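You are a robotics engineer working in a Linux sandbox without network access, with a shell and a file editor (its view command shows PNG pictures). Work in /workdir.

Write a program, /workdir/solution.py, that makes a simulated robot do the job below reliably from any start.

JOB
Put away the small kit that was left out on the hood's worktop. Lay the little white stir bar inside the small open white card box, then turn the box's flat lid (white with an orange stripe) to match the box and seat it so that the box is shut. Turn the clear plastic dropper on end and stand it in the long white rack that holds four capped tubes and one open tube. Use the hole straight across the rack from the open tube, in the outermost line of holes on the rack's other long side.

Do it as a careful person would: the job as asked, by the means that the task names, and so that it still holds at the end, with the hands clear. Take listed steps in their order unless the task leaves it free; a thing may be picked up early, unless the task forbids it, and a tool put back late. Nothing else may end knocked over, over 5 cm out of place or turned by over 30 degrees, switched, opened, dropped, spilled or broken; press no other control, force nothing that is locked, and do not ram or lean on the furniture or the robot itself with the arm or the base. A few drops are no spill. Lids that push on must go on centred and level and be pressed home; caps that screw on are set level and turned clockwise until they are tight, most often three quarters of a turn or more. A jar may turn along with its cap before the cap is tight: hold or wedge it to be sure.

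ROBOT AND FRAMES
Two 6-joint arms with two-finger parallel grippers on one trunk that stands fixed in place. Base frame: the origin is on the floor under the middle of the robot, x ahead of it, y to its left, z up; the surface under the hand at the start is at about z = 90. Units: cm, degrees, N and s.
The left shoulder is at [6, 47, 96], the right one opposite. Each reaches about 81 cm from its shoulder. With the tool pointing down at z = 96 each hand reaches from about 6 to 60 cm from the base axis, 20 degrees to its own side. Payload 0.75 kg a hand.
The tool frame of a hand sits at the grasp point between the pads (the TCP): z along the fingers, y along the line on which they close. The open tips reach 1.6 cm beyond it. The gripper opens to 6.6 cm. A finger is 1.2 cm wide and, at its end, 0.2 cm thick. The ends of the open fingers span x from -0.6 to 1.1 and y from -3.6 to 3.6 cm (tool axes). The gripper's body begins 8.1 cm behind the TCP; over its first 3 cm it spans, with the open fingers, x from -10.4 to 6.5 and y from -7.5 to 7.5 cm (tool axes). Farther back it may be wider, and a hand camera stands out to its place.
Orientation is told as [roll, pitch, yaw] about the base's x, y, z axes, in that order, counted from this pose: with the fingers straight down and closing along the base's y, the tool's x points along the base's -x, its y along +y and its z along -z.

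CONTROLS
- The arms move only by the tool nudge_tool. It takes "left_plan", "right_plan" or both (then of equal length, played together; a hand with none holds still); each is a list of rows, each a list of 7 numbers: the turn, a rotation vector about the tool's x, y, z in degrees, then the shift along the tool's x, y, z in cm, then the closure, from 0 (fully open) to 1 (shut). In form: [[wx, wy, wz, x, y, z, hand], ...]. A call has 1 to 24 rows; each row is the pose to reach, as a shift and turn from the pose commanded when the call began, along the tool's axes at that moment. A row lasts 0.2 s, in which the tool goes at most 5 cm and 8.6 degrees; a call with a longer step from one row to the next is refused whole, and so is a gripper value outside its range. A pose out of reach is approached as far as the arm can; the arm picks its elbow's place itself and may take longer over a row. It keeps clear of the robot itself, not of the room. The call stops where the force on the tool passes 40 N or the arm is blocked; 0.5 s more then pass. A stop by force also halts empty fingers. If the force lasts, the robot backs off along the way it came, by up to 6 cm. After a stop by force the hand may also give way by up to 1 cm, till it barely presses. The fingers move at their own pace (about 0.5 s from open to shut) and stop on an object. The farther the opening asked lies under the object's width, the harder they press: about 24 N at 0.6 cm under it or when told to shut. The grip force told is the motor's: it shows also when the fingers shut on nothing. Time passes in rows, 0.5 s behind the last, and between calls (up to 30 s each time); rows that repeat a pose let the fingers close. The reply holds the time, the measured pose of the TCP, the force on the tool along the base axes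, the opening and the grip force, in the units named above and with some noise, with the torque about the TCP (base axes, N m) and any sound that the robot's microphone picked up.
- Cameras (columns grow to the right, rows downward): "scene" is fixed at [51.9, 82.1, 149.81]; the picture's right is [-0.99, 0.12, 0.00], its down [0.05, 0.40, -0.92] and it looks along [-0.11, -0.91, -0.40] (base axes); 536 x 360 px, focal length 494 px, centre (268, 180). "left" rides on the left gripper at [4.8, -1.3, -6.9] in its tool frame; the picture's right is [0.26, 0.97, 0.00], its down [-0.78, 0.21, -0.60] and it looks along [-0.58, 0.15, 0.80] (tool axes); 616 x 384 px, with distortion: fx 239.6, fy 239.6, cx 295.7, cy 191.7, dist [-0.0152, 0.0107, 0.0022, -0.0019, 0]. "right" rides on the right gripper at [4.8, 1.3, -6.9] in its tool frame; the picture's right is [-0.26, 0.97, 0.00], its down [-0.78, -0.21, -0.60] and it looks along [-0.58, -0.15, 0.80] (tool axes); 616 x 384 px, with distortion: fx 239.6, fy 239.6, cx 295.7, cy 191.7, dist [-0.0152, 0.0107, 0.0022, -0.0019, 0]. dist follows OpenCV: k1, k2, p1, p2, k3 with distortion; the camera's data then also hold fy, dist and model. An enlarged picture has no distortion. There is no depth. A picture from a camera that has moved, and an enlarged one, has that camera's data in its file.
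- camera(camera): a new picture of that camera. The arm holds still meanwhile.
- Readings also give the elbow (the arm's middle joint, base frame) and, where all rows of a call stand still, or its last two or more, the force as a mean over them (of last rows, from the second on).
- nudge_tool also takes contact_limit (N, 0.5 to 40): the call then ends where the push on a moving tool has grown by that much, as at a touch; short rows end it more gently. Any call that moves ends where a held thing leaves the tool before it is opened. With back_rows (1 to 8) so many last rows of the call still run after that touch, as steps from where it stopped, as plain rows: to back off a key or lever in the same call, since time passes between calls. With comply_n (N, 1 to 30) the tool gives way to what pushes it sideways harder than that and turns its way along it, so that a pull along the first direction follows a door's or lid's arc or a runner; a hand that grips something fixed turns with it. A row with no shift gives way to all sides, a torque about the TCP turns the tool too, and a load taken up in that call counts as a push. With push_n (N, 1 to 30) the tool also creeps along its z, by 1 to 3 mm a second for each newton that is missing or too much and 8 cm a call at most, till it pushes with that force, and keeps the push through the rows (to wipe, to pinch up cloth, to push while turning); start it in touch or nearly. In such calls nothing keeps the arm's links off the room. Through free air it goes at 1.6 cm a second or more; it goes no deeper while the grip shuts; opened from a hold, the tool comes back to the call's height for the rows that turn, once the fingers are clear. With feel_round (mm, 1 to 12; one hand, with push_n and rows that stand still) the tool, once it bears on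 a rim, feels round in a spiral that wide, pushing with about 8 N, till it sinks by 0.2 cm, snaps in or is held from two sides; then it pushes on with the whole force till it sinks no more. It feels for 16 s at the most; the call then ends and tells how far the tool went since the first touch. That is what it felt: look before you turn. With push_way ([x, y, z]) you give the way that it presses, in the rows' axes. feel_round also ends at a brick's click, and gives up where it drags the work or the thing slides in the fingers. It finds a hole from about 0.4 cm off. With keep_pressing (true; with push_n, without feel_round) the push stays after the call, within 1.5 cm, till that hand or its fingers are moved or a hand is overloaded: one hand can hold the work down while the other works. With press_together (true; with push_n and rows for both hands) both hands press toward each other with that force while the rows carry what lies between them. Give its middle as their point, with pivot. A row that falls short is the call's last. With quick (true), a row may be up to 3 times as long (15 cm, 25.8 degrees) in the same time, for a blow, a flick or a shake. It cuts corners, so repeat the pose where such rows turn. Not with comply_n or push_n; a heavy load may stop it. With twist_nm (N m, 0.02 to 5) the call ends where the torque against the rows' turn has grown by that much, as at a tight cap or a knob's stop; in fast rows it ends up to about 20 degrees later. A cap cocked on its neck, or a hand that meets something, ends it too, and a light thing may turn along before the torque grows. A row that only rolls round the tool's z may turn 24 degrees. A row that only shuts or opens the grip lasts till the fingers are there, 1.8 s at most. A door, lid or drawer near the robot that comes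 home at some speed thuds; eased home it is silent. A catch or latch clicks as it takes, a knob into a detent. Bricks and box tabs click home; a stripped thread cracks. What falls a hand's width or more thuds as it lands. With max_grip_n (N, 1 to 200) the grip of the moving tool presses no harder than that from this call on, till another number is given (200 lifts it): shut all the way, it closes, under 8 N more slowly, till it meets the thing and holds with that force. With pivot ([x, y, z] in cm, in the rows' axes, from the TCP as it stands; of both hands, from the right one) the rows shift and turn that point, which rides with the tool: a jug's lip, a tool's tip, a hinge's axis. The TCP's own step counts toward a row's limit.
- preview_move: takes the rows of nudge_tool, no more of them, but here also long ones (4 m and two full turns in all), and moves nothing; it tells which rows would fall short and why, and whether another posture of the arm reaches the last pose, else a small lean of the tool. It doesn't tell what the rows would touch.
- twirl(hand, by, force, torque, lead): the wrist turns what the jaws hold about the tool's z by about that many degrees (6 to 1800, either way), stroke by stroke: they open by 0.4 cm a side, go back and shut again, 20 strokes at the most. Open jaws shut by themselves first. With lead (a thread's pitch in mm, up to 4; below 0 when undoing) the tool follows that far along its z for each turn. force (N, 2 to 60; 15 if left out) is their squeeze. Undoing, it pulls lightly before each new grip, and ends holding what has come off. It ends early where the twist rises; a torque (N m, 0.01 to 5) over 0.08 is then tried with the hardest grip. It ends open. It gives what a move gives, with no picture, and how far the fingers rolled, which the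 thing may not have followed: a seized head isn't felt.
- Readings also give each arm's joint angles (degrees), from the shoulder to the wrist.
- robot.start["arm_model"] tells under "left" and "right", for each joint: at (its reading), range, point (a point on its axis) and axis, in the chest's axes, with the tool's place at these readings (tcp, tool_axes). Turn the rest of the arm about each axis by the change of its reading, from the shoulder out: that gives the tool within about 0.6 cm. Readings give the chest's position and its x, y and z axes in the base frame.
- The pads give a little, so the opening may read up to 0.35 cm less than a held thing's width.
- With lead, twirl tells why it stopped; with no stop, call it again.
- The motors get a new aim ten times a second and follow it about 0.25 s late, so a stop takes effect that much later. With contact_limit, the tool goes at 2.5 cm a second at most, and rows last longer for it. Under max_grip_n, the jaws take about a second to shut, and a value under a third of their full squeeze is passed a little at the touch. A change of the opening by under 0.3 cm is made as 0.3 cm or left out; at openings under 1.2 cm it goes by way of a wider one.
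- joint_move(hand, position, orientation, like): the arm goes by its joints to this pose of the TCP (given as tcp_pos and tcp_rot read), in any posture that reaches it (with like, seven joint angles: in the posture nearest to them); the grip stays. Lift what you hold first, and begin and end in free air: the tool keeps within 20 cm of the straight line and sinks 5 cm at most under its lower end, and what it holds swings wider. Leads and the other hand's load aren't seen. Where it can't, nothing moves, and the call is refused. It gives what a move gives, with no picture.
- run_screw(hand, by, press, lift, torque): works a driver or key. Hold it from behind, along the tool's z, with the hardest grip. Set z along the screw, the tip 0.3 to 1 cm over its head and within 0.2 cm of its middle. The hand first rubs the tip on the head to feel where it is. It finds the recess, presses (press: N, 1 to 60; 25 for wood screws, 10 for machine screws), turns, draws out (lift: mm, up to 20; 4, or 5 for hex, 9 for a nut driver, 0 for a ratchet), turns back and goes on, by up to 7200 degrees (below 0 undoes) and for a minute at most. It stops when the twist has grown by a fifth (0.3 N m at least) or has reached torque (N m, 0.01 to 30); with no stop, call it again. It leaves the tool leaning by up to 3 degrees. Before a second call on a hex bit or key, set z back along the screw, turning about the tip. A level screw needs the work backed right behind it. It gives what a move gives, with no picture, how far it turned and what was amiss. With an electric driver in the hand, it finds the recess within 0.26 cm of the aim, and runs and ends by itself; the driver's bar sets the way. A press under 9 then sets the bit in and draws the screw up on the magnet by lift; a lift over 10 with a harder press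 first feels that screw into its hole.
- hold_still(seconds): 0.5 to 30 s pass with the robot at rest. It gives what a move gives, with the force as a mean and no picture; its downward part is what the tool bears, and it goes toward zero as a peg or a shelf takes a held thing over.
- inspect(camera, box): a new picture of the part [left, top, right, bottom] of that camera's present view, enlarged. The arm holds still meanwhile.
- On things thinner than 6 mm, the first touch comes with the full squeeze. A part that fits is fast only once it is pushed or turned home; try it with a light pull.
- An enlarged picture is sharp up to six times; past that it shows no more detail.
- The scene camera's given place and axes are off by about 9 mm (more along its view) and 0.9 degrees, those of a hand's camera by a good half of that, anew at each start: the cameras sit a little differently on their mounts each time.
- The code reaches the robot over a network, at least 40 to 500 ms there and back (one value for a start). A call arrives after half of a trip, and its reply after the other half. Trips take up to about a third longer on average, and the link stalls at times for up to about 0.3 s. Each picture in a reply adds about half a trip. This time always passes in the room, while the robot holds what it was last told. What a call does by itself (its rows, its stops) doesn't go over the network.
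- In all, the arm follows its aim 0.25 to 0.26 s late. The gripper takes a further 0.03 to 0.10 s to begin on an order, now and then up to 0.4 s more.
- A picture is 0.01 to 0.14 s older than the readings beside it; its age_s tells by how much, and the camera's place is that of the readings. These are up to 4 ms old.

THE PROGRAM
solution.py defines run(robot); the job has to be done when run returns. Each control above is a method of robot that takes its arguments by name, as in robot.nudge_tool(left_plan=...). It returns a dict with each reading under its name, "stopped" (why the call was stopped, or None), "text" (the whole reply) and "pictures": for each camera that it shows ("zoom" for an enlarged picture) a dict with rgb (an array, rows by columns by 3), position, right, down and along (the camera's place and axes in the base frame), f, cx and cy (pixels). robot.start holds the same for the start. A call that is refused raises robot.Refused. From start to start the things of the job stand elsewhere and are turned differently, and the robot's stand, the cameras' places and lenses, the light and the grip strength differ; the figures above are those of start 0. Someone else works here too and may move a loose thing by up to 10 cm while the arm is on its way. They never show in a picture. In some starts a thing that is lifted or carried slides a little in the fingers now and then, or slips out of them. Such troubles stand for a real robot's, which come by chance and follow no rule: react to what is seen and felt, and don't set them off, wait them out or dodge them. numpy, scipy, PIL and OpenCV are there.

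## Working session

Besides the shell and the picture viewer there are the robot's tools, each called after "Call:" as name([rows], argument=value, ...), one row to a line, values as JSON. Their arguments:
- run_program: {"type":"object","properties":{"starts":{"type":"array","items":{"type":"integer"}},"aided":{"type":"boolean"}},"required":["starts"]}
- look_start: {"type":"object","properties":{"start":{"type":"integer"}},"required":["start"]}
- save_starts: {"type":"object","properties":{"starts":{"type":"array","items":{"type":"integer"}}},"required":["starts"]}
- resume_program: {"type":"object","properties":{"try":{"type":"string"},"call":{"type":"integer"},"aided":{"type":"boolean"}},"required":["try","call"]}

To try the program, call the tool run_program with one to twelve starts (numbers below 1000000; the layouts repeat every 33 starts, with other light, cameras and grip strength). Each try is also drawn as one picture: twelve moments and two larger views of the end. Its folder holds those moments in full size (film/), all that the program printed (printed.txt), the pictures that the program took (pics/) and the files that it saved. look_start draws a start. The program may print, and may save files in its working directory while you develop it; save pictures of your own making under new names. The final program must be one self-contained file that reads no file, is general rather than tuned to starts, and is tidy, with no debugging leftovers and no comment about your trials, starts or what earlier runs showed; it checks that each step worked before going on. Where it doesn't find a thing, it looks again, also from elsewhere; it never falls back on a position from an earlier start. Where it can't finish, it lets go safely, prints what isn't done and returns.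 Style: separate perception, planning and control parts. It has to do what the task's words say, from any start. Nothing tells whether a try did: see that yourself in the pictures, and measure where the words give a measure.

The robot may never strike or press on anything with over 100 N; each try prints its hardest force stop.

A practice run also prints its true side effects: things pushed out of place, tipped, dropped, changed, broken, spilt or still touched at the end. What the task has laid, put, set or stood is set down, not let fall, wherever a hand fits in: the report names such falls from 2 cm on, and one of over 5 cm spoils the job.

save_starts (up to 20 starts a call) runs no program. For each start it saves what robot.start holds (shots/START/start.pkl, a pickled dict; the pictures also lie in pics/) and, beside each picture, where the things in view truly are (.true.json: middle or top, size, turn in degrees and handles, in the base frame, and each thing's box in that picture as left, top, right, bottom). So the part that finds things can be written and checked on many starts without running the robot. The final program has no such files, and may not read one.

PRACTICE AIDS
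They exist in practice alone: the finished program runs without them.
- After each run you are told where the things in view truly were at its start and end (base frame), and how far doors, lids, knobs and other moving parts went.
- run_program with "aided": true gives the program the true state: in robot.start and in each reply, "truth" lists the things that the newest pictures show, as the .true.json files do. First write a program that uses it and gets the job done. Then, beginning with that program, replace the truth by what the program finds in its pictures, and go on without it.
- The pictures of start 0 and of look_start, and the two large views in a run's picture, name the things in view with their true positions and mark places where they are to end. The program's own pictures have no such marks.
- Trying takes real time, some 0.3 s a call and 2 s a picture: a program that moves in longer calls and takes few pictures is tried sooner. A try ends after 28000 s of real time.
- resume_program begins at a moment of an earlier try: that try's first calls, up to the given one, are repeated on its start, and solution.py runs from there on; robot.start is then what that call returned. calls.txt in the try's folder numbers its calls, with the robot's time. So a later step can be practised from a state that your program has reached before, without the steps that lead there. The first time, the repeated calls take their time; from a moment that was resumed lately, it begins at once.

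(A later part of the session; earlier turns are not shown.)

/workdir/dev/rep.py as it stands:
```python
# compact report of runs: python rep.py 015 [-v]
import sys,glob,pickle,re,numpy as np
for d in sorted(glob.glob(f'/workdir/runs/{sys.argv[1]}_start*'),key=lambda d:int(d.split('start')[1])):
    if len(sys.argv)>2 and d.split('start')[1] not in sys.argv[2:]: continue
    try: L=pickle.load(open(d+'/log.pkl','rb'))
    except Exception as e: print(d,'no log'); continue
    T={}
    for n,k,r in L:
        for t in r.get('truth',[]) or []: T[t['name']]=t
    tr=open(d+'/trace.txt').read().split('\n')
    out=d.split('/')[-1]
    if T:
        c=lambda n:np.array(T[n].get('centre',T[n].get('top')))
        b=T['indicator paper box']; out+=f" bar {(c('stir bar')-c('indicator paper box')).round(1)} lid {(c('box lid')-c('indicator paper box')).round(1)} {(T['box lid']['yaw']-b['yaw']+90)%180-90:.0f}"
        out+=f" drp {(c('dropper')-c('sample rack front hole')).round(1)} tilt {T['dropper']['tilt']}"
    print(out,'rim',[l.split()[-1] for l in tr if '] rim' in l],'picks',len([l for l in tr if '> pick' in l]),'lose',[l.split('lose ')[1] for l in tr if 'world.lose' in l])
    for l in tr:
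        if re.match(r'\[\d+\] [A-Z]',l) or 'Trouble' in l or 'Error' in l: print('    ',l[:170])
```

Call:
run_program(starts=[6,19,21,27,32,34,37,41,43,46,57,58], aided=true)

```text
start 6: the program ran to its end; ended at 410 s after 57 calls; force stops 0; side effects: none; picture: runs/028_start6/film.png
truly, at the start (base frame, cm): stir bar middle [36.1, -11.3, 90.5], turned 89.0 degrees; indicator paper box middle [48.3, -15.3, 91.3], turned 101.0 degrees; dropper middle [55.0, -13.0, 90.7], turned -90.0 degrees; sample rack front hole top [65.2, -16.5, 90.5], turned -92.0 degrees; heat knob middle [37.9, -31.5, 96.6], turned to 0.0 degrees (shut 0.0, open 270.0); thermometer middle [49.8, -36.4, 116.6], turned -135.0 degrees; large flask middle [49.8, -36.0, 110.1], turned -104.0 degrees; stir knob middle [37.9, -41.0, 96.6], turned to 90.0 degrees (shut 0.0, open 270.0); hotplate stirrer middle [46.3, -36.2, 115.0], turned -90.0 degrees; box lid middle [43.0, -5.0, 90.1], turned -90.0 degrees; small beaker middle [65.0, 41.0, 93.6], turned -125.0 degrees; teaspoon middle [63.5, 60.5, 90.7], turned -84.0 degrees; battery balance tare key middle [70.1, 49.1, 93.6], slid to -0.0 (shut 0.0, open 0.2); rubber stopper middle [66.0, 17.0, 103.7], turned -60.0 degrees; medium beaker middle [68.0, 73.0, 94.8], turned -62.0 degrees; mixer cup middle [77.0, 30.0, 100.0], slid to -0.0 (shut 0.0, open 0.4)
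truly, at the end (base frame, cm): stir bar middle [36.1, -11.3, 90.5], turned 89.0 degrees; indicator paper box middle [48.3, -15.3, 91.3], turned 101.0 degrees; dropper middle [55.0, -13.0, 90.7], turned -90.0 degrees; sample rack front hole top [65.2, -16.5, 90.5], turned -92.0 degrees; stir knob middle [37.9, -41.0, 96.6], turned to 90.0 degrees (shut 0.0, open 270.0); heat knob middle [37.9, -31.5, 96.6], turned to 0.0 degrees (shut 0.0, open 270.0); large flask middle [49.8, -36.0, 110.1], turned -104.0 degrees; thermometer middle [49.8, -36.4, 116.6], turned -135.0 degrees; hotplate stirrer middle [46.3, -36.2, 115.0], turned -90.0 degrees
truly, parts that move: heat knob turns from 0 (shut) to 270 (open) degrees: 0 at the start, 0 to 0 on the way, 0 at the end; stir knob turns from 0 (shut) to 270 (open) degrees: 90 at the start, 90 to 90 on the way, 90 at the end; battery balance tare key slides from 0 (shut) to 2 (open) mm: -0 at the start, -0 to -0 on the way, -0 at the end; mixer cup slides from 0 (shut) to 4 (open) mm: -0 at the start, -0 to -0 on the way, -0 at the end
g again: no grip takes the stir bar to its place.
[50] Trying again: no grip takes the stir bar to its place.
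[51] Trying again: no grip takes the stir bar to its place.
[52] Trying again: no grip takes the stir bar to its place.
[53] Trying again: no grip takes the stir bar to its place.
[54] Trying again: no grip takes the stir bar to its place.
[55] Giving up, as no grip takes the stir bar to its place. Not done: laying the stir bar in the box, shutting the box with its lid, standing the drop cpu 319s calls 58

start 19: the program ran to its end; ended at 283 s after 158 calls; force stops 0; side effects: none; picture: runs/028_start19/film.png
truly, at the start (base frame, cm): stir bar middle [45.1, -23.0, 90.5], turned -12.0 degrees; indicator paper box middle [37.4, -14.8, 91.4], turned 118.0 degrees; dropper middle [53.7, -10.8, 90.7], turned 76.0 degrees; sample rack front hole top [65.2, -16.5, 90.5], turned -92.0 degrees; heat knob middle [37.9, -31.5, 96.6], turned to 0.0 degrees (shut 0.0, open 270.0); thermometer middle [49.8, -36.4, 116.6], turned -135.0 degrees; large flask middle [49.8, -36.0, 110.1], turned -104.0 degrees; stir knob middle [37.9, -41.0, 96.6], turned to 90.0 degrees (shut 0.0, open 270.0); hotplate stirrer middle [46.3, -36.2, 115.0], turned -90.0 degrees; box lid middle [43.0, -5.0, 90.1], turned -90.0 degrees; small beaker middle [65.0, 41.0, 93.6], turned -125.0 degrees; tube cap middle [70.7, -24.3, 99.9], turned -115.0 degrees; tube cap middle [70.8, -22.4, 99.9], turned -70.0 degrees; teaspoon middle [63.5, 60.5, 90.7], turned -84.0 degrees; tube cap middle [70.8, -20.5, 99.9], turned -105.0 degrees; tube cap middle [70.9, -18.6, 99.9], turned -120.0 degrees
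truly, at the end (base frame, cm): indicator paper box middle [37.5, -14.7, 91.4], turned 119.0 degrees; dropper middle [65.9, -15.7, 98.3], turned -147.0 degrees; stir knob middle [37.9, -41.0, 96.6], turned to 90.0 degrees (shut 0.0, open 270.0); heat knob middle [37.9, -31.5, 96.6], turned to 0.0 degrees (shut 0.0, open 270.0); large flask middle [49.8, -36.0, 110.1], turned -104.0 degrees; thermometer middle [49.8, -36.4, 116.6], turned -135.0 degrees; hotplate stirrer middle [46.3, -36.2, 115.0], turned -90.0 degrees; box lid middle [37.5, -14.7, 92.9], turned -61.0 degrees
truly, parts that move: heat knob turns from 0 (shut) to 270 (open) degrees: 0 at the start, 0 to 0 on the way, 0 at the end; stir knob turns from 0 (shut) to 270 (open) degrees: 90 at the start, 90 to 90 on the way, 90 at the end
 cpu 28s calls 159

start 21: the program ran to its end; ended at 493 s after 242 calls; force stops 0; side effects: none; picture: runs/028_start21/film.png
truly, at the start (base frame, cm): stir bar middle [41.4, -15.2, 90.5], turned -55.0 degrees; indicator paper box middle [56.0, -13.7, 91.3], turned -7.0 degrees; dropper middle [62.1, -12.4, 90.7], turned 90.0 degrees; sample rack front hole top [70.2, -11.5, 90.5], turned -92.0 degrees; heat knob middle [42.9, -26.5, 96.6], turned to 0.0 degrees (shut 0.0, open 270.0); stir knob middle [42.9, -36.0, 96.6], turned to 90.0 degrees (shut 0.0, open 270.0); large flask middle [54.8, -31.0, 110.1], turned -104.0 degrees; hotplate stirrer middle [51.3, -31.2, 115.0], turned -90.0 degrees; box lid middle [48.0, 0.0, 90.1], turned -90.0 degrees; small beaker middle [70.0, 46.0, 93.6], turned -125.0 degrees; teaspoon middle [68.5, 65.5, 90.7], turned -84.0 degrees; battery balance tare key middle [75.1, 54.1, 93.6],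 slid to -0.0 (shut 0.0, open 0.2); rubber stopper middle [71.0, 22.0, 103.7], turned -60.0 degrees; mixer switch middle [75.1, 32.6, 92.9], turned to -11.0 degrees (shut -11.0, open 11.0); small flask middle [71.0, 22.0, 96.8], turned -60.0 degrees
truly, at the end (base frame, cm): indicator paper box middle [56.3, -13.7, 91.3], turned -8.0 degrees; dropper middle [71.4, -10.3, 97.6], turned -137.0 degrees; sample rack front hole top [70.3, -11.5, 90.5], turned -92.0 degrees; stir knob middle [42.9, -36.0, 96.6], turned to 90.0 degrees (shut 0.0, open 270.0); heat knob middle [42.9, -26.5, 96.6], turned to 0.0 degrees (shut 0.0, open 270.0); large flask middle [54.8, -31.0, 110.1], turned -104.0 degrees; hotplate stirrer middle [51.3, -31.2, 115.0], turned -90.0 degrees
truly, parts that move: heat knob turns from 0 (shut) to 270 (open) degrees: 0 at the start, 0 to 0 on the way, 0 at the end; stir knob turns from 0 (shut) to 270 (open) degrees: 90 at the start, 90 to 90 on the way, 90 at the end; battery balance tare key slides from 0 (shut) to 2 (open) mm: -0 at the start, -0 to -0 on the way, -0 at the end; mixer switch turns from -11 (shut) to 11 (open) degrees: -11 at the start, -11 to -11 on the way, -11 at the end
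[97] Trying again: a move was cut short (stopped in row 20 (right hand): the held thing left the tool; the commanded pose is now the measured one).
[99] Trying again: the lid has left the fingers.
[106] Drag [-5.2 -3.   0. ] cpu 43s calls 243

start 27: the program ran to its end; ended at 342 s after 201 calls; force stops 0; side effects: none; picture: runs/028_start27/film.png
truly, at the start (base frame, cm): stir bar middle [43.8, -12.0, 90.5], turned 153.0 degrees; indicator paper box middle [40.7, -3.6, 91.3], turned -143.0 degrees; dropper middle [53.2, -7.9, 90.7], turned 76.0 degrees; sample rack front hole top [65.2, -6.5, 90.5], turned -92.0 degrees; heat knob middle [37.9, -21.5, 96.6], turned to 0.0 degrees (shut 0.0, open 270.0); stir knob middle [37.9, -31.0, 96.6], turned to 90.0 degrees (shut 0.0, open 270.0); large flask middle [49.8, -26.0, 110.1], turned -104.0 degrees; hotplate stirrer middle [46.3, -26.2, 115.0], turned -90.0 degrees; box lid middle [43.0, 5.0, 90.1], turned -90.0 degrees; hotplate power switch middle [44.9, -34.2, 92.9], turned to 11.0 degrees (shut -11.0, open 11.0); tube cap middle [70.7, -14.3, 99.9], turned -115.0 degrees; tube cap middle [70.8, -12.4, 99.9], turned -70.0 degrees; tube cap middle [70.8, -10.5, 99.9], turned -105.0 degrees; tube cap middle [70.9, -8.6, 99.9], turned -120.0 degrees; sample tube middle [70.7, -14.3, 95.3], turned -115.0 degrees; rubber stopper middle [66.0, 27.0, 103.7], turned -60.0 degrees
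truly, at the end (base frame, cm): indicator paper box middle [40.4, -3.2, 91.3], turned -143.0 degrees; dropper middle [66.6, -5.2, 97.6], turned -138.0 degrees; sample rack front hole top [65.5, -6.4, 90.5], turned -92.0 degrees; stir knob middle [37.9, -31.0, 96.6], turned to 90.0 degrees (shut 0.0, open 270.0); heat knob middle [37.9, -21.5, 96.6], turned to 0.0 degrees (shut 0.0, open 270.0); hotplate power switch middle [44.9, -34.2, 92.9], turned to 11.0 degrees (shut -11.0, open 11.0); large flask middle [49.8, -26.0, 110.1], turned -104.0 degrees; hotplate stirrer middle [46.3, -26.2, 115.0], turned -90.0 degrees
truly, parts that move: heat knob turns from 0 (shut) to 270 (open) degrees: 0 at the start, 0 to 0 on the way, 0 at the end; stir knob turns from 0 (shut) to 270 (open) degrees: 90 at the start, 90 to 90 on the way, 90 at the end; hotplate power switch turns from -11 (shut) to 11 (open) degrees: 11 at the start, 11 to 11 on the way, 11 at the end
[106] Trying again: a move was cut short (stopped in row 1 (right hand): the held thing left the tool; the commanded pose is now the measured one). cpu 35s calls 202

start 32: the program ran to its end; ended at 340 s after 162 calls; force stops 0; side effects: none; picture: runs/028_start32/film.png
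truly, at the start (base frame, cm): stir bar middle [37.8, 29.7, 90.5], turned 109.0 degrees; indicator paper box middle [40.6, 39.8, 91.3], turned -175.0 degrees; dropper middle [48.9, 35.7, 90.7], turned -95.0 degrees; sample rack front hole top [60.2, 38.5, 90.5], turned -92.0 degrees; heat knob middle [32.9, 23.5, 96.6], turned to 0.0 degrees (shut 0.0, open 270.0); thermometer middle [44.8, 18.6, 116.6], turned -135.0 degrees; large flask middle [44.8, 19.0, 110.1], turned -104.0 degrees; pump plug middle [19.1, -60.5, 98.5], turned -117.0 degrees; pliers handle middle [36.3, -46.7, 90.6], turned to 0.0 degrees (shut 0.0, open 24.0); spout cap middle [51.5, -51.4, 103.2], turned -172.0 degrees; pliers middle [37.4, -44.0, 90.7], turned 178.0 degrees; hotplate stirrer middle [41.3, 18.8, 115.0], turned -90.0 degrees; stir knob middle [32.9, 14.0, 96.6], turned to 90.0 degrees (shut 0.0, open 270.0); funnel clamp middle [38.7, -22.1, 111.0], turned -131.0 degrees; white wipe middle [39.2, -53.6, 90.1], its own corners [[33.6, -50.9, 90.1], [33.9, -50.9, 90.2], [44.8, -51.2, 90.2], [44.5, -51.2, 90.1]], 55% lying open; spare hose middle [33.1, -36.2, 89.1]
truly, at the end (base frame, cm): indicator paper box middle [40.8, 39.8, 91.3], turned -175.0 degrees; dropper middle [60.8, 39.1, 98.3], turned -140.0 degrees; sample rack front hole top [60.3, 38.5, 90.5], turned -92.0 degrees; cold water valve middle [18.0, -60.1, 113.5], turned to 180.0 degrees (shut 0.0, open 180.0); pump plug middle [19.1, -60.5, 98.5], turned -117.0 degrees; pliers handle middle [36.3, -46.7, 90.6], turned to 0.0 degrees (shut 0.0, open 24.0); pliers middle [37.4, -44.0, 90.7], turned 178.0 degrees; heat knob middle [32.9, 23.5, 96.6], turned to 0.0 degrees (shut 0.0, open 270.0); spare hose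 middle [33.1, -36.2, 89.1]; box lid middle [40.8, 39.8, 92.9], turned -175.0 degrees; white wipe middle [39.2, -53.6, 90.1], its own corners [[33.6, -50.9, 90.1], [33.9, -50.9, 90.2], [44.8, -51.2, 90.2], [44.5, -51.2, 90.1]], 55% lying open; extension lead plug middle [20.7, -78.0, 101.5], turned -90.0 degrees; spare lead plug middle [20.7, -78.0, 97.5], turned -90.0 degrees; funnel clamp middle [38.7, -22.1, 111.0], turned -131.0 degrees; stir knob middle [32.9, 14.0, 96.6], turned to 90.0 degrees (shut 0.0, open 270.0); spout cap middle [51.5, -51.4, 103.2], turned -172.0 degrees
truly, parts that move: heat knob turns from 0 (shut) to 270 (open) degrees: 0 at the start, 0 to 0 on the way, 0 at the end; pliers handle turns from 0 (shut) to 24 (open) degrees: 0 at the start, 0 to 0 on the way, 0 at the end; stir knob turns from 0 (shut) to 270 (open) degrees: 90 at the start, 90 to 90 on the way, 90 at the end; cold water valve turns from 0 (shut) to 180 (open) degrees: 180 at the start, 180 to 180 on the way, 180 at the end
 cpu 29s calls 163

start 34: the program ran to its end; ended at 429 s after 202 calls; force stops 0; side effects: none; picture: runs/028_start34/film.png
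truly, at the start (base frame, cm): stir bar middle [36.7, -6.6, 90.5], turned -83.0 degrees; indicator paper box middle [47.9, -13.3, 91.3], turned -154.0 degrees; dropper middle [45.1, 0.0, 90.7], turned 95.0 degrees; sample rack front hole top [60.2, -11.5, 90.5], turned -92.0 degrees; heat knob middle [32.9, -26.5, 96.6], turned to 0.0 degrees (shut 0.0, open 270.0); large flask middle [44.8, -31.0, 110.1], turned -104.0 degrees; stir knob middle [32.9, -36.0, 96.6], turned to 90.0 degrees (shut 0.0, open 270.0); hotplate stirrer middle [41.3, -31.2, 115.0], turned -90.0 degrees; small beaker middle [60.0, 46.0, 93.6], turned -125.0 degrees; box lid middle [38.0, 0.0, 90.1], turned -90.0 degrees; battery balance tare key middle [65.1, 54.1, 93.6], slid to -0.0 (shut 0.0, open 0.2); teaspoon middle [58.5, 65.5, 90.7], turned -84.0 degrees; rubber stopper middle [61.0, 22.0, 103.7], turned -60.0 degrees; mixer cup middle [72.0, 35.0, 100.0], slid to -0.0 (shut 0.0, open 0.4); small flask middle [61.0, 22.0, 96.8], turned -60.0 degrees; tube cap middle [65.7, -19.3, 99.9], turned -115.0 degrees
truly, at the end (base frame, cm): indicator paper box middle [48.1, -13.1, 91.3], turned -155.0 degrees; dropper middle [61.6, -10.2, 97.6], turned -138.0 degrees; sample rack front hole top [60.5, -11.4, 90.5], turned -92.0 degrees; stir knob middle [32.9, -36.0, 96.6], turned to 90.0 degrees (shut 0.0, open 270.0); heat knob middle [32.9, -26.5, 96.6], turned to 0.0 degrees (shut 0.0, open 270.0); large flask middle [43.6, -32.5, 110.1], turned -87.0 degrees; hotplate power switch middle [39.9, -39.2, 92.9], turned to 11.0 degrees (shut -11.0, open 11.0); hotplate stirrer middle [41.3, -31.2, 115.0], turned -90.0 degrees; filter flask middle [41.9, -68.6, 99.6], turned -131.0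 degrees; retort stand middle [42.9, -66.5, 121.0], turned -90.0 degrees
truly, parts that move: heat knob turns from 0 (shut) to 270 (open) degrees: 0 at the start, 0 to 0 on the way, 0 at the end; stir knob turns from 0 (shut) to 270 (open) degrees: 90 at the start, 90 to 90 on the way, 90 at the end; battery balance tare key slides from 0 (shut) to 2 (open) mm: -0 at the start, -0 to -0 on the way, -0 at the end; mixer cup slides from 0 (shut) to 4 (open) mm: -0 at the start, -0 to -0 on the way, -0 at the end; mixer switch turns from -11 (shut) to 11 (open) degrees: -11 at the start, -11 to -11 on the way, -11 at the end; hotplate power switch turns from -11 (shut) to 11 (open) degrees: 11 at the start, 11 to 11 on the way, 11 at the end
 cpu 41s calls 203

start 37: the program ran to its end; ended at 471 s after 248 calls; force stops 0; side effects: ph box was pushed out of place; picture: runs/028_start37/film.png
truly, at the start (base frame, cm): stir bar middle [47.1, -18.7, 90.5], turned 174.0 degrees; indicator paper box middle [46.5, -8.7, 91.3], turned 61.0 degrees; dropper middle [57.3, -9.8, 90.7], turned -95.0 degrees; sample rack front hole top [70.2, -11.5, 90.5], turned -92.0 degrees; heat knob middle [42.9, -26.5, 96.6], turned to 0.0 degrees (shut 0.0, open 270.0); large flask middle [54.8, -31.0, 110.1], turned -104.0 degrees; thermometer middle [54.8, -31.4, 116.6], turned -135.0 degrees; hotplate stirrer middle [51.3, -31.2, 115.0], turned -90.0 degrees; box lid middle [48.0, 0.0, 90.1], turned -90.0 degrees; small beaker middle [70.0, 46.0, 93.6], turned -125.0 degrees; teaspoon middle [68.5, 65.5, 90.7], turned -84.0 degrees; battery balance tare key middle [75.1, 54.1, 93.6], slid to -0.0 (shut 0.0, open 0.2); rubber stopper middle [71.0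, 22.0, 103.7], turned -60.0 degrees; mixer switch middle [75.1, 32.6, 92.9], turned to -11.0 degrees (shut -11.0, open 11.0); small flask middle [71.0, 22.0, 96.8], turned -60.0 degrees
truly, at the end (base frame, cm): indicator paper box middle [55.0, -7.1, 91.3], turned 72.0 degrees; dropper middle [71.4, -10.8, 98.2], turned -101.0 degrees; sample rack front hole top [70.5, -11.4, 90.5], turned -92.0 degrees; stir knob middle [42.9, -36.0, 96.6], turned to 90.0 degrees (shut 0.0, open 270.0); heat knob middle [42.9, -26.5, 96.6], turned to 0.0 degrees (shut 0.0, open 270.0); hotplate power switch middle [49.9, -39.2, 92.9], turned to 11.0 degrees (shut -11.0, open 11.0); large flask middle [54.8, -31.0, 110.1], turned -104.0 degrees; thermometer middle [54.8, -31.4, 116.6], turned -135.0 degrees; hotplate stirrer middle [51.3, -31.2, 115.0], turned -90.0 degrees
truly, parts that move: heat knob turns from 0 (shut) to 270 (open) degrees: 0 at the start, 0 to 0 on the way, 0 at the end; battery balance tare key slides from 0 (shut) to 2 (open) mm: -0 at the start, -0 to -0 on the way, -0 at the end; mixer switch turns from -11 (shut) to 11 (open) degrees: -11 at the start, -11 to -11 on the way, -11 at the end; stir knob turns from 0 (shut) to 270 (open) degrees: 90 at the start, 90 to 90 on the way, 90 at the end; hotplate power switch turns from -11 (shut) to 11 (open) degrees: 11 at the start, 11 to 11 on the way, 11 at the end
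 cpu 43s calls 249

start 41: the program ran to its end; ended at 367 s after 219 calls; force stops 0; side effects: none; picture: runs/028_start41/film.png
truly, at the start (base frame, cm): stir bar middle [41.8, -8.4, 90.5], turned 148.0 degrees; indicator paper box middle [46.2, 9.4, 91.3], turned -3.0 degrees; dropper middle [48.9, -1.9, 90.7], turned -93.0 degrees; sample rack front hole top [60.2, -1.5, 90.5], turned -92.0 degrees; heat knob middle [32.9, -16.5, 96.6], turned to 0.0 degrees (shut 0.0, open 270.0); large flask middle [44.8, -21.0, 110.1], turned -104.0 degrees; stir knob middle [32.9, -26.0, 96.6], turned to 90.0 degrees (shut 0.0, open 270.0); rubber stopper middle [61.0, 32.0, 103.7], turned -60.0 degrees; thermometer middle [44.8, -21.4, 116.6], turned -135.0 degrees; box lid middle [38.0, 10.0, 90.1], turned -90.0 degrees; hotplate stirrer middle [41.3, -21.2, 115.0], turned -90.0 degrees; small flask middle [61.0, 32.0, 96.8], turned -60.0 degrees; hotplate power switch middle [39.9, -29.3, 92.9], turned to 11.0 degrees (shut -11.0, open 11.0); tube cap middle [65.9, -3.6, 99.9], turned -120.0 degrees; sample rack middle [63.1, -0.7, 92.6], turned -92.0 degrees; blank tube middle [65.9, -1.7, 94.5], turned -90.0 degrees
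truly, at the end (base frame, cm): indicator paper box middle [46.3, 7.4, 91.3], turned 13.0 degrees; dropper middle [60.9, -0.9, 98.3], turned -131.0 degrees; sample rack front hole top [60.5, -1.4, 90.5], turned -92.0 degrees; stir knob middle [32.9, -26.0, 96.6], turned to 90.0 degrees (shut 0.0, open 270.0); heat knob middle [32.9, -16.5, 96.6], turned to 0.0 degrees (shut 0.0, open 270.0); hotplate power switch middle [39.9, -29.3, 92.9], turned to 11.0 degrees (shut -11.0, open 11.0); funnel clamp middle [38.7, -62.1, 111.0], turned -131.0 degrees; funnel adaptor middle [41.2, -59.3, 107.9], turned -131.0 degrees; stand clamp jaw middle [42.7, -57.4, 110.9], turned to 0.3 degrees (shut 0.0, open 55.0); large flask middle [44.8, -21.0, 110.1], turned -104.0 degrees; thermometer middle [44.8, -21.4, 116.6], turned -135.0 degrees; hotplate stirrer middle [41.3, -21.2, 115.0], turned -90.0 degrees; filter flask middle [41.9, -58.6, 99.6], turned -131.0 degrees; retort stand middle [42.9, -56.5, 121.0], turned -90.0 degrees
truly, parts that move: heat knob turns from 0 (shut) to 270 (open) degrees: 0 at the start, 0 to 0 on the way, 0 at the end; stir knob turns from 0 (shut) to 270 (open) degrees: 90 at the start, 90 to 90 on the way, 90 at the end; hotplate power switch turns from -11 (shut) to 11 (open) degrees: 11 at the start, 11 to 11 on the way, 11 at the end; stand clamp jaw turns from 0 (shut) to 55 (open) degrees: 0.3 at the start, 0.3 to 0.3 on the way, 0.3 at the end
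 cpu 42s calls 220

start 43: the program ran to its end; ended at 359 s after 203 calls; force stops 0; side effects: none; picture: runs/028_start43/film.png
truly, at the start (base frame, cm): stir bar middle [35.4, -8.8, 90.5], turned 28.0 degrees; indicator paper box middle [42.8, -4.9, 91.3], turned 66.0 degrees; dropper middle [42.5, 8.2, 90.7], turned 81.0 degrees; heat knob middle [32.9, -16.5, 96.6], turned to 0.0 degrees (shut 0.0, open 270.0); large flask middle [44.8, -21.0, 110.1], turned -104.0 degrees; thermometer middle [44.8, -21.4, 116.6], turned -135.0 degrees; stir knob middle [32.9, -26.0, 96.6], turned to 90.0 degrees (shut 0.0, open 270.0); hotplate stirrer middle [41.3, -21.2, 115.0], turned -90.0 degrees; box lid middle [38.0, 10.0, 90.1], turned -90.0 degrees; rubber stopper middle [61.0, 32.0, 103.7], turned -60.0 degrees; small flask middle [61.0, 32.0, 96.8], turned -60.0 degrees; tube cap middle [65.9, -3.6, 99.9], turned -120.0 degrees; sample rack middle [63.1, -0.7, 92.6], turned -92.0 degrees; tube cap middle [65.8, -5.5, 99.9], turned -105.0 degrees; sample tube middle [65.9, -3.6, 95.3], turned -120.0 degrees; tube cap middle [65.8, -7.4, 99.9], turned -70.0 degrees
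truly, at the end (base frame, cm): indicator paper box middle [42.1, -3.3, 91.3], turned 45.0 degrees; dropper middle [60.9, -0.9, 98.3], turned -142.0 degrees; stir knob middle [32.9, -26.0, 96.6], turned to 90.0 degrees (shut 0.0, open 270.0); funnel clamp middle [38.7, -62.1, 111.0], turned -131.0 degrees; heat knob middle [32.9, -16.5, 96.6], turned to 0.0 degrees (shut 0.0, open 270.0); hotplate power switch middle [39.9, -29.3, 92.9], turned to 11.0 degrees (shut -11.0, open 11.0); thermometer middle [44.8, -21.4, 116.6], turned -135.0 degrees; large flask middle [44.8, -21.0, 110.1], turned -104.0 degrees; filter flask middle [41.9, -58.6, 99.6], turned -131.0 degrees; hotplate stirrer middle [41.3, -21.2, 115.0], turned -90.0 degrees; retort stand middle [42.9, -56.5, 121.0], turned -90.0 degrees
truly, parts that move: heat knob turns from 0 (shut) to 270 (open) degrees: 0 at the start, 0 to 0 on the way, 0 at the end; stir knob turns from 0 (shut) to 270 (open) degrees: 90 at the start, 90 to 90 on the way, 90 at the end; hotplate power switch turns from -11 (shut) to 11 (open) degrees: 11 at the start, 11 to 11 on the way, 11 at the end
 cpu 70s calls 204

start 46: the program ran to its end; ended at 348 s after 189 calls; force stops 0; side effects: none; picture: runs/028_start46/film.png
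truly, at the start (base frame, cm): stir bar middle [36.2, -18.4, 90.5], turned 49.0 degrees; indicator paper box middle [32.1, -4.5, 91.3], turned -90.0 degrees; dropper middle [46.2, -10.9, 90.7], turned 100.0 degrees; sample rack front hole top [60.2, -16.5, 90.5], turned -92.0 degrees; heat knob middle [32.9, -31.5, 96.6], turned to 0.0 degrees (shut 0.0, open 270.0); large flask middle [44.8, -36.0, 110.1], turned -104.0 degrees; thermometer middle [44.8, -36.4, 116.6], turned -135.0 degrees; stir knob middle [32.9, -41.0, 96.6], turned to 90.0 degrees (shut 0.0, open 270.0); hotplate stirrer middle [41.3, -36.2, 115.0], turned -90.0 degrees; small beaker middle [60.0, 41.0, 93.6], turned -125.0 degrees; box lid middle [38.0, -5.0, 90.1], turned -90.0 degrees; teaspoon middle [58.5, 60.5, 90.7], turned -84.0 degrees; battery balance tare key middle [65.1, 49.1, 93.6], slid to -0.0 (shut 0.0, open 0.2); tube cap middle [65.7, -24.3, 99.9], turned -115.0 degrees; tube cap middle [65.8, -22.4, 99.9], turned -70.0 degrees; tube cap middle [65.8, -20.5, 99.9], turned -105.0 degrees
truly, at the end (base frame, cm): indicator paper box middle [32.4, -2.4, 91.3], turned -90.0 degrees; dropper middle [60.9, -15.8, 98.3], turned -150.0 degrees; sample rack front hole top [60.5, -16.4, 90.5], turned -92.0 degrees; stir knob middle [32.9, -41.0, 96.6], turned to 90.0 degrees (shut 0.0, open 270.0); heat knob middle [32.9, -31.5, 96.6], turned to 0.0 degrees (shut 0.0, open 270.0); large flask middle [44.8, -36.0, 110.1], turned -104.0 degrees; thermometer middle [44.8, -36.4, 116.6], turned -135.0 degrees; hotplate stirrer middle [41.3, -36.2, 115.0], turned -90.0 degrees; stand clamp jaw middle [42.7, -72.4, 110.9], turned to 0.3 degrees (shut 0.0, open 55.0); funnel adaptor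 middle [41.2, -74.3, 107.9], turned -131.0 degrees; filter funnel middle [41.5, -73.7, 118.7], turned -104.0 degrees; funnel clamp middle [38.7, -77.1, 111.0], turned -131.0 degrees
truly, parts that move: heat knob turns from 0 (shut) to 270 (open) degrees: 0 at the start, 0 to 0 on the way, 0 at the end; stir knob turns from 0 (shut) to 270 (open) degrees: 90 at the start, 90 to 90 on the way, 90 at the end; battery balance tare key slides from 0 (shut) to 2 (open) mm: -0 at the start, -0 to -0 on the way, -0 at the end; stand clamp jaw turns from 0 (shut) to 55 (open) degrees: 0.3 at the start, 0.3 to 0.3 on the way, 0.3 at the end
 cpu 37s calls 190

start 57: the program ran to its end; ended at 407 s after 230 calls; force stops 0; side effects: none; picture: runs/028_start57/film.png
truly, at the start (base frame, cm): stir bar middle [49.3, -20.4, 90.5], turned 111.0 degrees; indicator paper box middle [48.2, -8.0, 91.3], turned -79.0 degrees; dropper middle [54.2, -17.2, 90.7], turned 78.0 degrees; sample rack front hole top [65.2, -16.5, 90.5], turned -92.0 degrees; heat knob middle [37.9, -31.5, 96.6], turned to 0.0 degrees (shut 0.0, open 270.0); large flask middle [49.8, -36.0, 110.1], turned -104.0 degrees; stir knob middle [37.9, -41.0, 96.6], turned to 90.0 degrees (shut 0.0, open 270.0); hotplate stirrer middle [46.3, -36.2, 115.0], turned -90.0 degrees; box lid middle [43.0, -5.0, 90.1], turned -90.0 degrees; small beaker middle [65.0, 41.0, 93.6], turned -125.0 degrees; teaspoon middle [63.5, 60.5, 90.7], turned -84.0 degrees; battery balance tare key middle [70.1, 49.1, 93.6], slid to -0.0 (shut 0.0, open 0.2); mixer switch middle [70.1, 27.6, 92.9], turned to -11.0 degrees (shut -11.0, open 11.0); rubber stopper middle [66.0, 17.0, 103.7], turned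 -60.0 degrees; medium beaker middle [68.0, 73.0, 94.8], turned -62.0 degrees; mixer cup middle [77.0, 30.0, 100.0], slid to -0.0 (shut 0.0, open 0.4)
truly, at the end (base frame, cm): indicator paper box middle [50.0, -8.5, 91.3], turned -98.0 degrees; dropper middle [66.0, -15.7, 98.3], turned -140.0 degrees; stir knob middle [37.9, -41.0, 96.6], turned to 90.0 degrees (shut 0.0, open 270.0); heat knob middle [37.9, -31.5, 96.6], turned to 0.0 degrees (shut 0.0, open 270.0); large flask middle [49.8, -36.0, 110.1], turned -104.0 degrees; hotplate stirrer middle [46.3, -36.2, 115.0], turned -90.0 degrees
truly, parts that move: heat knob turns from 0 (shut) to 270 (open) degrees: 0 at the start, 0 to 0 on the way, 0 at the end; stir knob turns from 0 (shut) to 270 (open) degrees: 90 at the start, 90 to 90 on the way, 90 at the end; battery balance tare key slides from 0 (shut) to 2 (open) mm: -0 at the start, -0 to -0 on the way, -0 at the end; mixer switch turns from -11 (shut) to 11 (open) degrees: -11 at the start, -11 to -11 on the way, -11 at the end; mixer cup slides from 0 (shut) to 4 (open) mm: -0 at the start, -0 to -0 on the way, -0 at the end; stand clamp jaw turns from 0 (shut) to 55 (open) degrees: 0.3 at the start, 0.3 to 0.3 on the way, 0.3 at the end
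 cpu 51s calls 231

start 58: the program ran to its end; ended at 395 s after 187 calls; force stops 0; side effects: none; picture: runs/028_start58/film.png
truly, at the start (base frame, cm): stir bar middle [33.8, -10.2, 90.5], turned 108.0 degrees; indicator paper box middle [43.0, -5.5, 91.3], turned 87.0 degrees; dropper middle [44.8, -18.8, 90.7], turned 166.0 degrees; sample rack front hole top [60.2, -16.5, 90.5], turned -92.0 degrees; heat knob middle [32.9, -31.5, 96.6], turned to 0.0 degrees (shut 0.0, open 270.0); large flask middle [44.8, -36.0, 110.1], turned -104.0 degrees; stir knob middle [32.9, -41.0, 96.6], turned to 90.0 degrees (shut 0.0, open 270.0); hotplate stirrer middle [41.3, -36.2, 115.0], turned -90.0 degrees; small beaker middle [60.0, 41.0, 93.6], turned -125.0 degrees; teaspoon middle [58.5, 60.5, 90.7], turned -84.0 degrees; box lid middle [38.0, -5.0, 90.1], turned -90.0 degrees; battery balance tare key middle [65.1, 49.1, 93.6], slid to -0.0 (shut 0.0, open 0.2); tube cap middle [65.7, -24.3, 99.9], turned -115.0 degrees; tube cap middle [65.8, -22.4, 99.9], turned -70.0 degrees; tube cap middle [65.8, -20.5, 99.9], turned -105.0 degrees; tube cap middle [65.9, -18.6, 99.9], turned -120.0 degrees
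truly, at the end (base frame, cm): indicator paper box middle [45.0, -6.1, 91.3], turned 87.0 degrees; dropper middle [60.9, -15.8, 98.3], turned -151.0 degrees; sample rack front hole top [60.5, -16.4, 90.5], turned -92.0 degrees; stir knob middle [32.9, -41.0, 96.6], turned to 90.0 degrees (shut 0.0, open 270.0); heat knob middle [32.9, -31.5, 96.6], turned to 0.0 degrees (shut 0.0, open 270.0); large flask middle [44.8, -36.0, 110.1], turned -104.0 degrees; hotplate stirrer middle [41.3, -36.2, 115.0], turned -90.0 degrees; funnel adaptor middle [41.2, -74.3, 107.9], turned -131.0 degrees
truly, parts that move: heat knob turns from 0 (shut) to 270 (open) degrees: 0 at the start, 0 to 0 on the way, 0 at the end; stir knob turns from 0 (shut) to 270 (open) degrees: 90 at the start, 90 to 90 on the way, 90 at the end; battery balance tare key slides from 0 (shut) to 2 (open) mm: -0 at the start, -0 to -0 on the way, -0 at the end
 cpu 44s calls 188
```

```bash
cd /workdir; python dev/rep.py 028 | cut -c1-200
```

```text
028_start6 bar [-12.2   4.   -0.8] lid [-5.3 10.3 -1.2] -11 drp [-10.2   3.5   0.2] tilt 0 rim [] picks 14 lose []
     [39] Trying again: no grip takes the stir bar to its place.
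     [41] Trying again: no grip takes the stir bar to its place.
     [43] Trying again: no grip takes the stir bar to its place.
     [45] Trying again: no grip takes the stir bar to its place.
     [46] Trying again: no grip takes the stir bar to its place.
     [47] Trying again: no grip takes the stir bar to its place.
     [48] Trying again: no grip takes the stir bar to its place.
     [49] Trying again: no grip takes the stir bar to its place.
     [50] Trying again: no grip takes the stir bar to its place.
     [51] Trying again: no grip takes the stir bar to its place.
     [52] Trying again: no grip takes the stir bar to its place.
     [53] Trying again: no grip takes the stir bar to its place.
     [54] Trying again: no grip takes the stir bar to its place.
     [55] Giving up, as no grip takes the stir bar to its place. Not done: laying the stir bar in the box, shutting the box with its lid, standing the dropper in the rack.
028_start19 bar [-0.1  0.1 -0.5] lid [0.  0.  1.5] 0 drp [0.4 0.6 7.8] tilt 85 rim [] picks 3 lose []
028_start21 bar [-0.3  0.  -0.4] lid [0.  0.  1.6] 0 drp [1.1 1.2 7.1] tilt 64 rim [] picks 5 lose ['lid', 'lid']
     [97] Trying again: a move was cut short (stopped in row 20 (right hand): the held thing left the tool; the commanded pose is now the measured one).
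     [99] Trying again: the lid has left the fingers.
     [106] Drag [-5.2 -3.   0. ]
028_start27 bar [-0.1 -0.3 -0.4] lid [0.  0.  1.7] -2 drp [1.1 1.2 7.1] tilt 63 rim [] picks 4 lose ['lid']
     [106] Trying again: a move was cut short (stopped in row 1 (right hand): the held thing left the tool; the commanded pose is now the measured one).
028_start32 bar [-0.3  0.1 -0.4] lid [0.  0.  1.6] 0 drp [0.5 0.6 7.8] tilt 83 rim [] picks 3 lose []
028_start34 bar [ 0.1 -0.1 -0.4] lid [0.  0.  1.6] 0 drp [1.1 1.2 7.1] tilt 63 rim [] picks 3 lose ['rack']
028_start37 bar [ 0.  -0.2 -0.4] lid [0.  0.  1.6] -1 drp [0.9 0.6 7.7] tilt 91 rim [] picks 4 lose ['box']
028_start41 bar [ 0.2  0.  -0.4] lid [0.  0.  1.6] 1 drp [0.4 0.5 7.8] tilt 84 rim [] picks 5 lose []
028_start43 bar [-0.2 -0.3 -0.4] lid [0.  0.  1.6] 1 drp [0.7 0.6 7.8] tilt 84 rim [] picks 4 lose []
028_start46 bar [-0.2 -0.1 -0.4] lid [0.  0.  1.6] 0 drp [0.4 0.6 7.8] tilt 85 rim [] picks 4 lose []
028_start57 bar [-0.2  0.1 -0.4] lid [0.  0.  1.6] -1 drp [0.4 0.7 7.8] tilt 85 rim [] picks 5 lose ['box']
028_start58 bar [ 0.2 -0.1 -0.4] lid [0.  0.  1.6] 0 drp [0.4 0.6 7.8] tilt 86 rim [] picks 4 lose []
```

```bash
cd /workdir && ls && wc -l src/*.py && ls runs* 2>/dev/null | head; ls -d */ ; cat src/p0_head.py
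```

```text
dev
pics
runs
shots
solution.py
src
start0
tmp
    15 src/p0_head.py
   153 src/p1_geometry.py
   247 src/p2_picture.py
   519 src/p3_shapes.py
   280 src/p4_world.py
   457 src/p5_planning.py
   204 src/p6_control.py
   473 src/p7_job.py
  2348 total
003_start4
004_start0
005_start12
005_start15
005_start6
006_start14
006_start32
006_start8
007_start1
007_start16
dev/
pics/
runs/
shots/
src/
start0/
tmp/
import copy
from typing import NamedTuple

import cv2
import numpy as np
from scipy.sparse.csgraph import dijkstra
from scipy.spatial.transform import Rotation


class Trouble(Exception):
    """A step did not go as planned."""


class Missing(Trouble):
    """A thing was not found, though it was looked for all over."""
```

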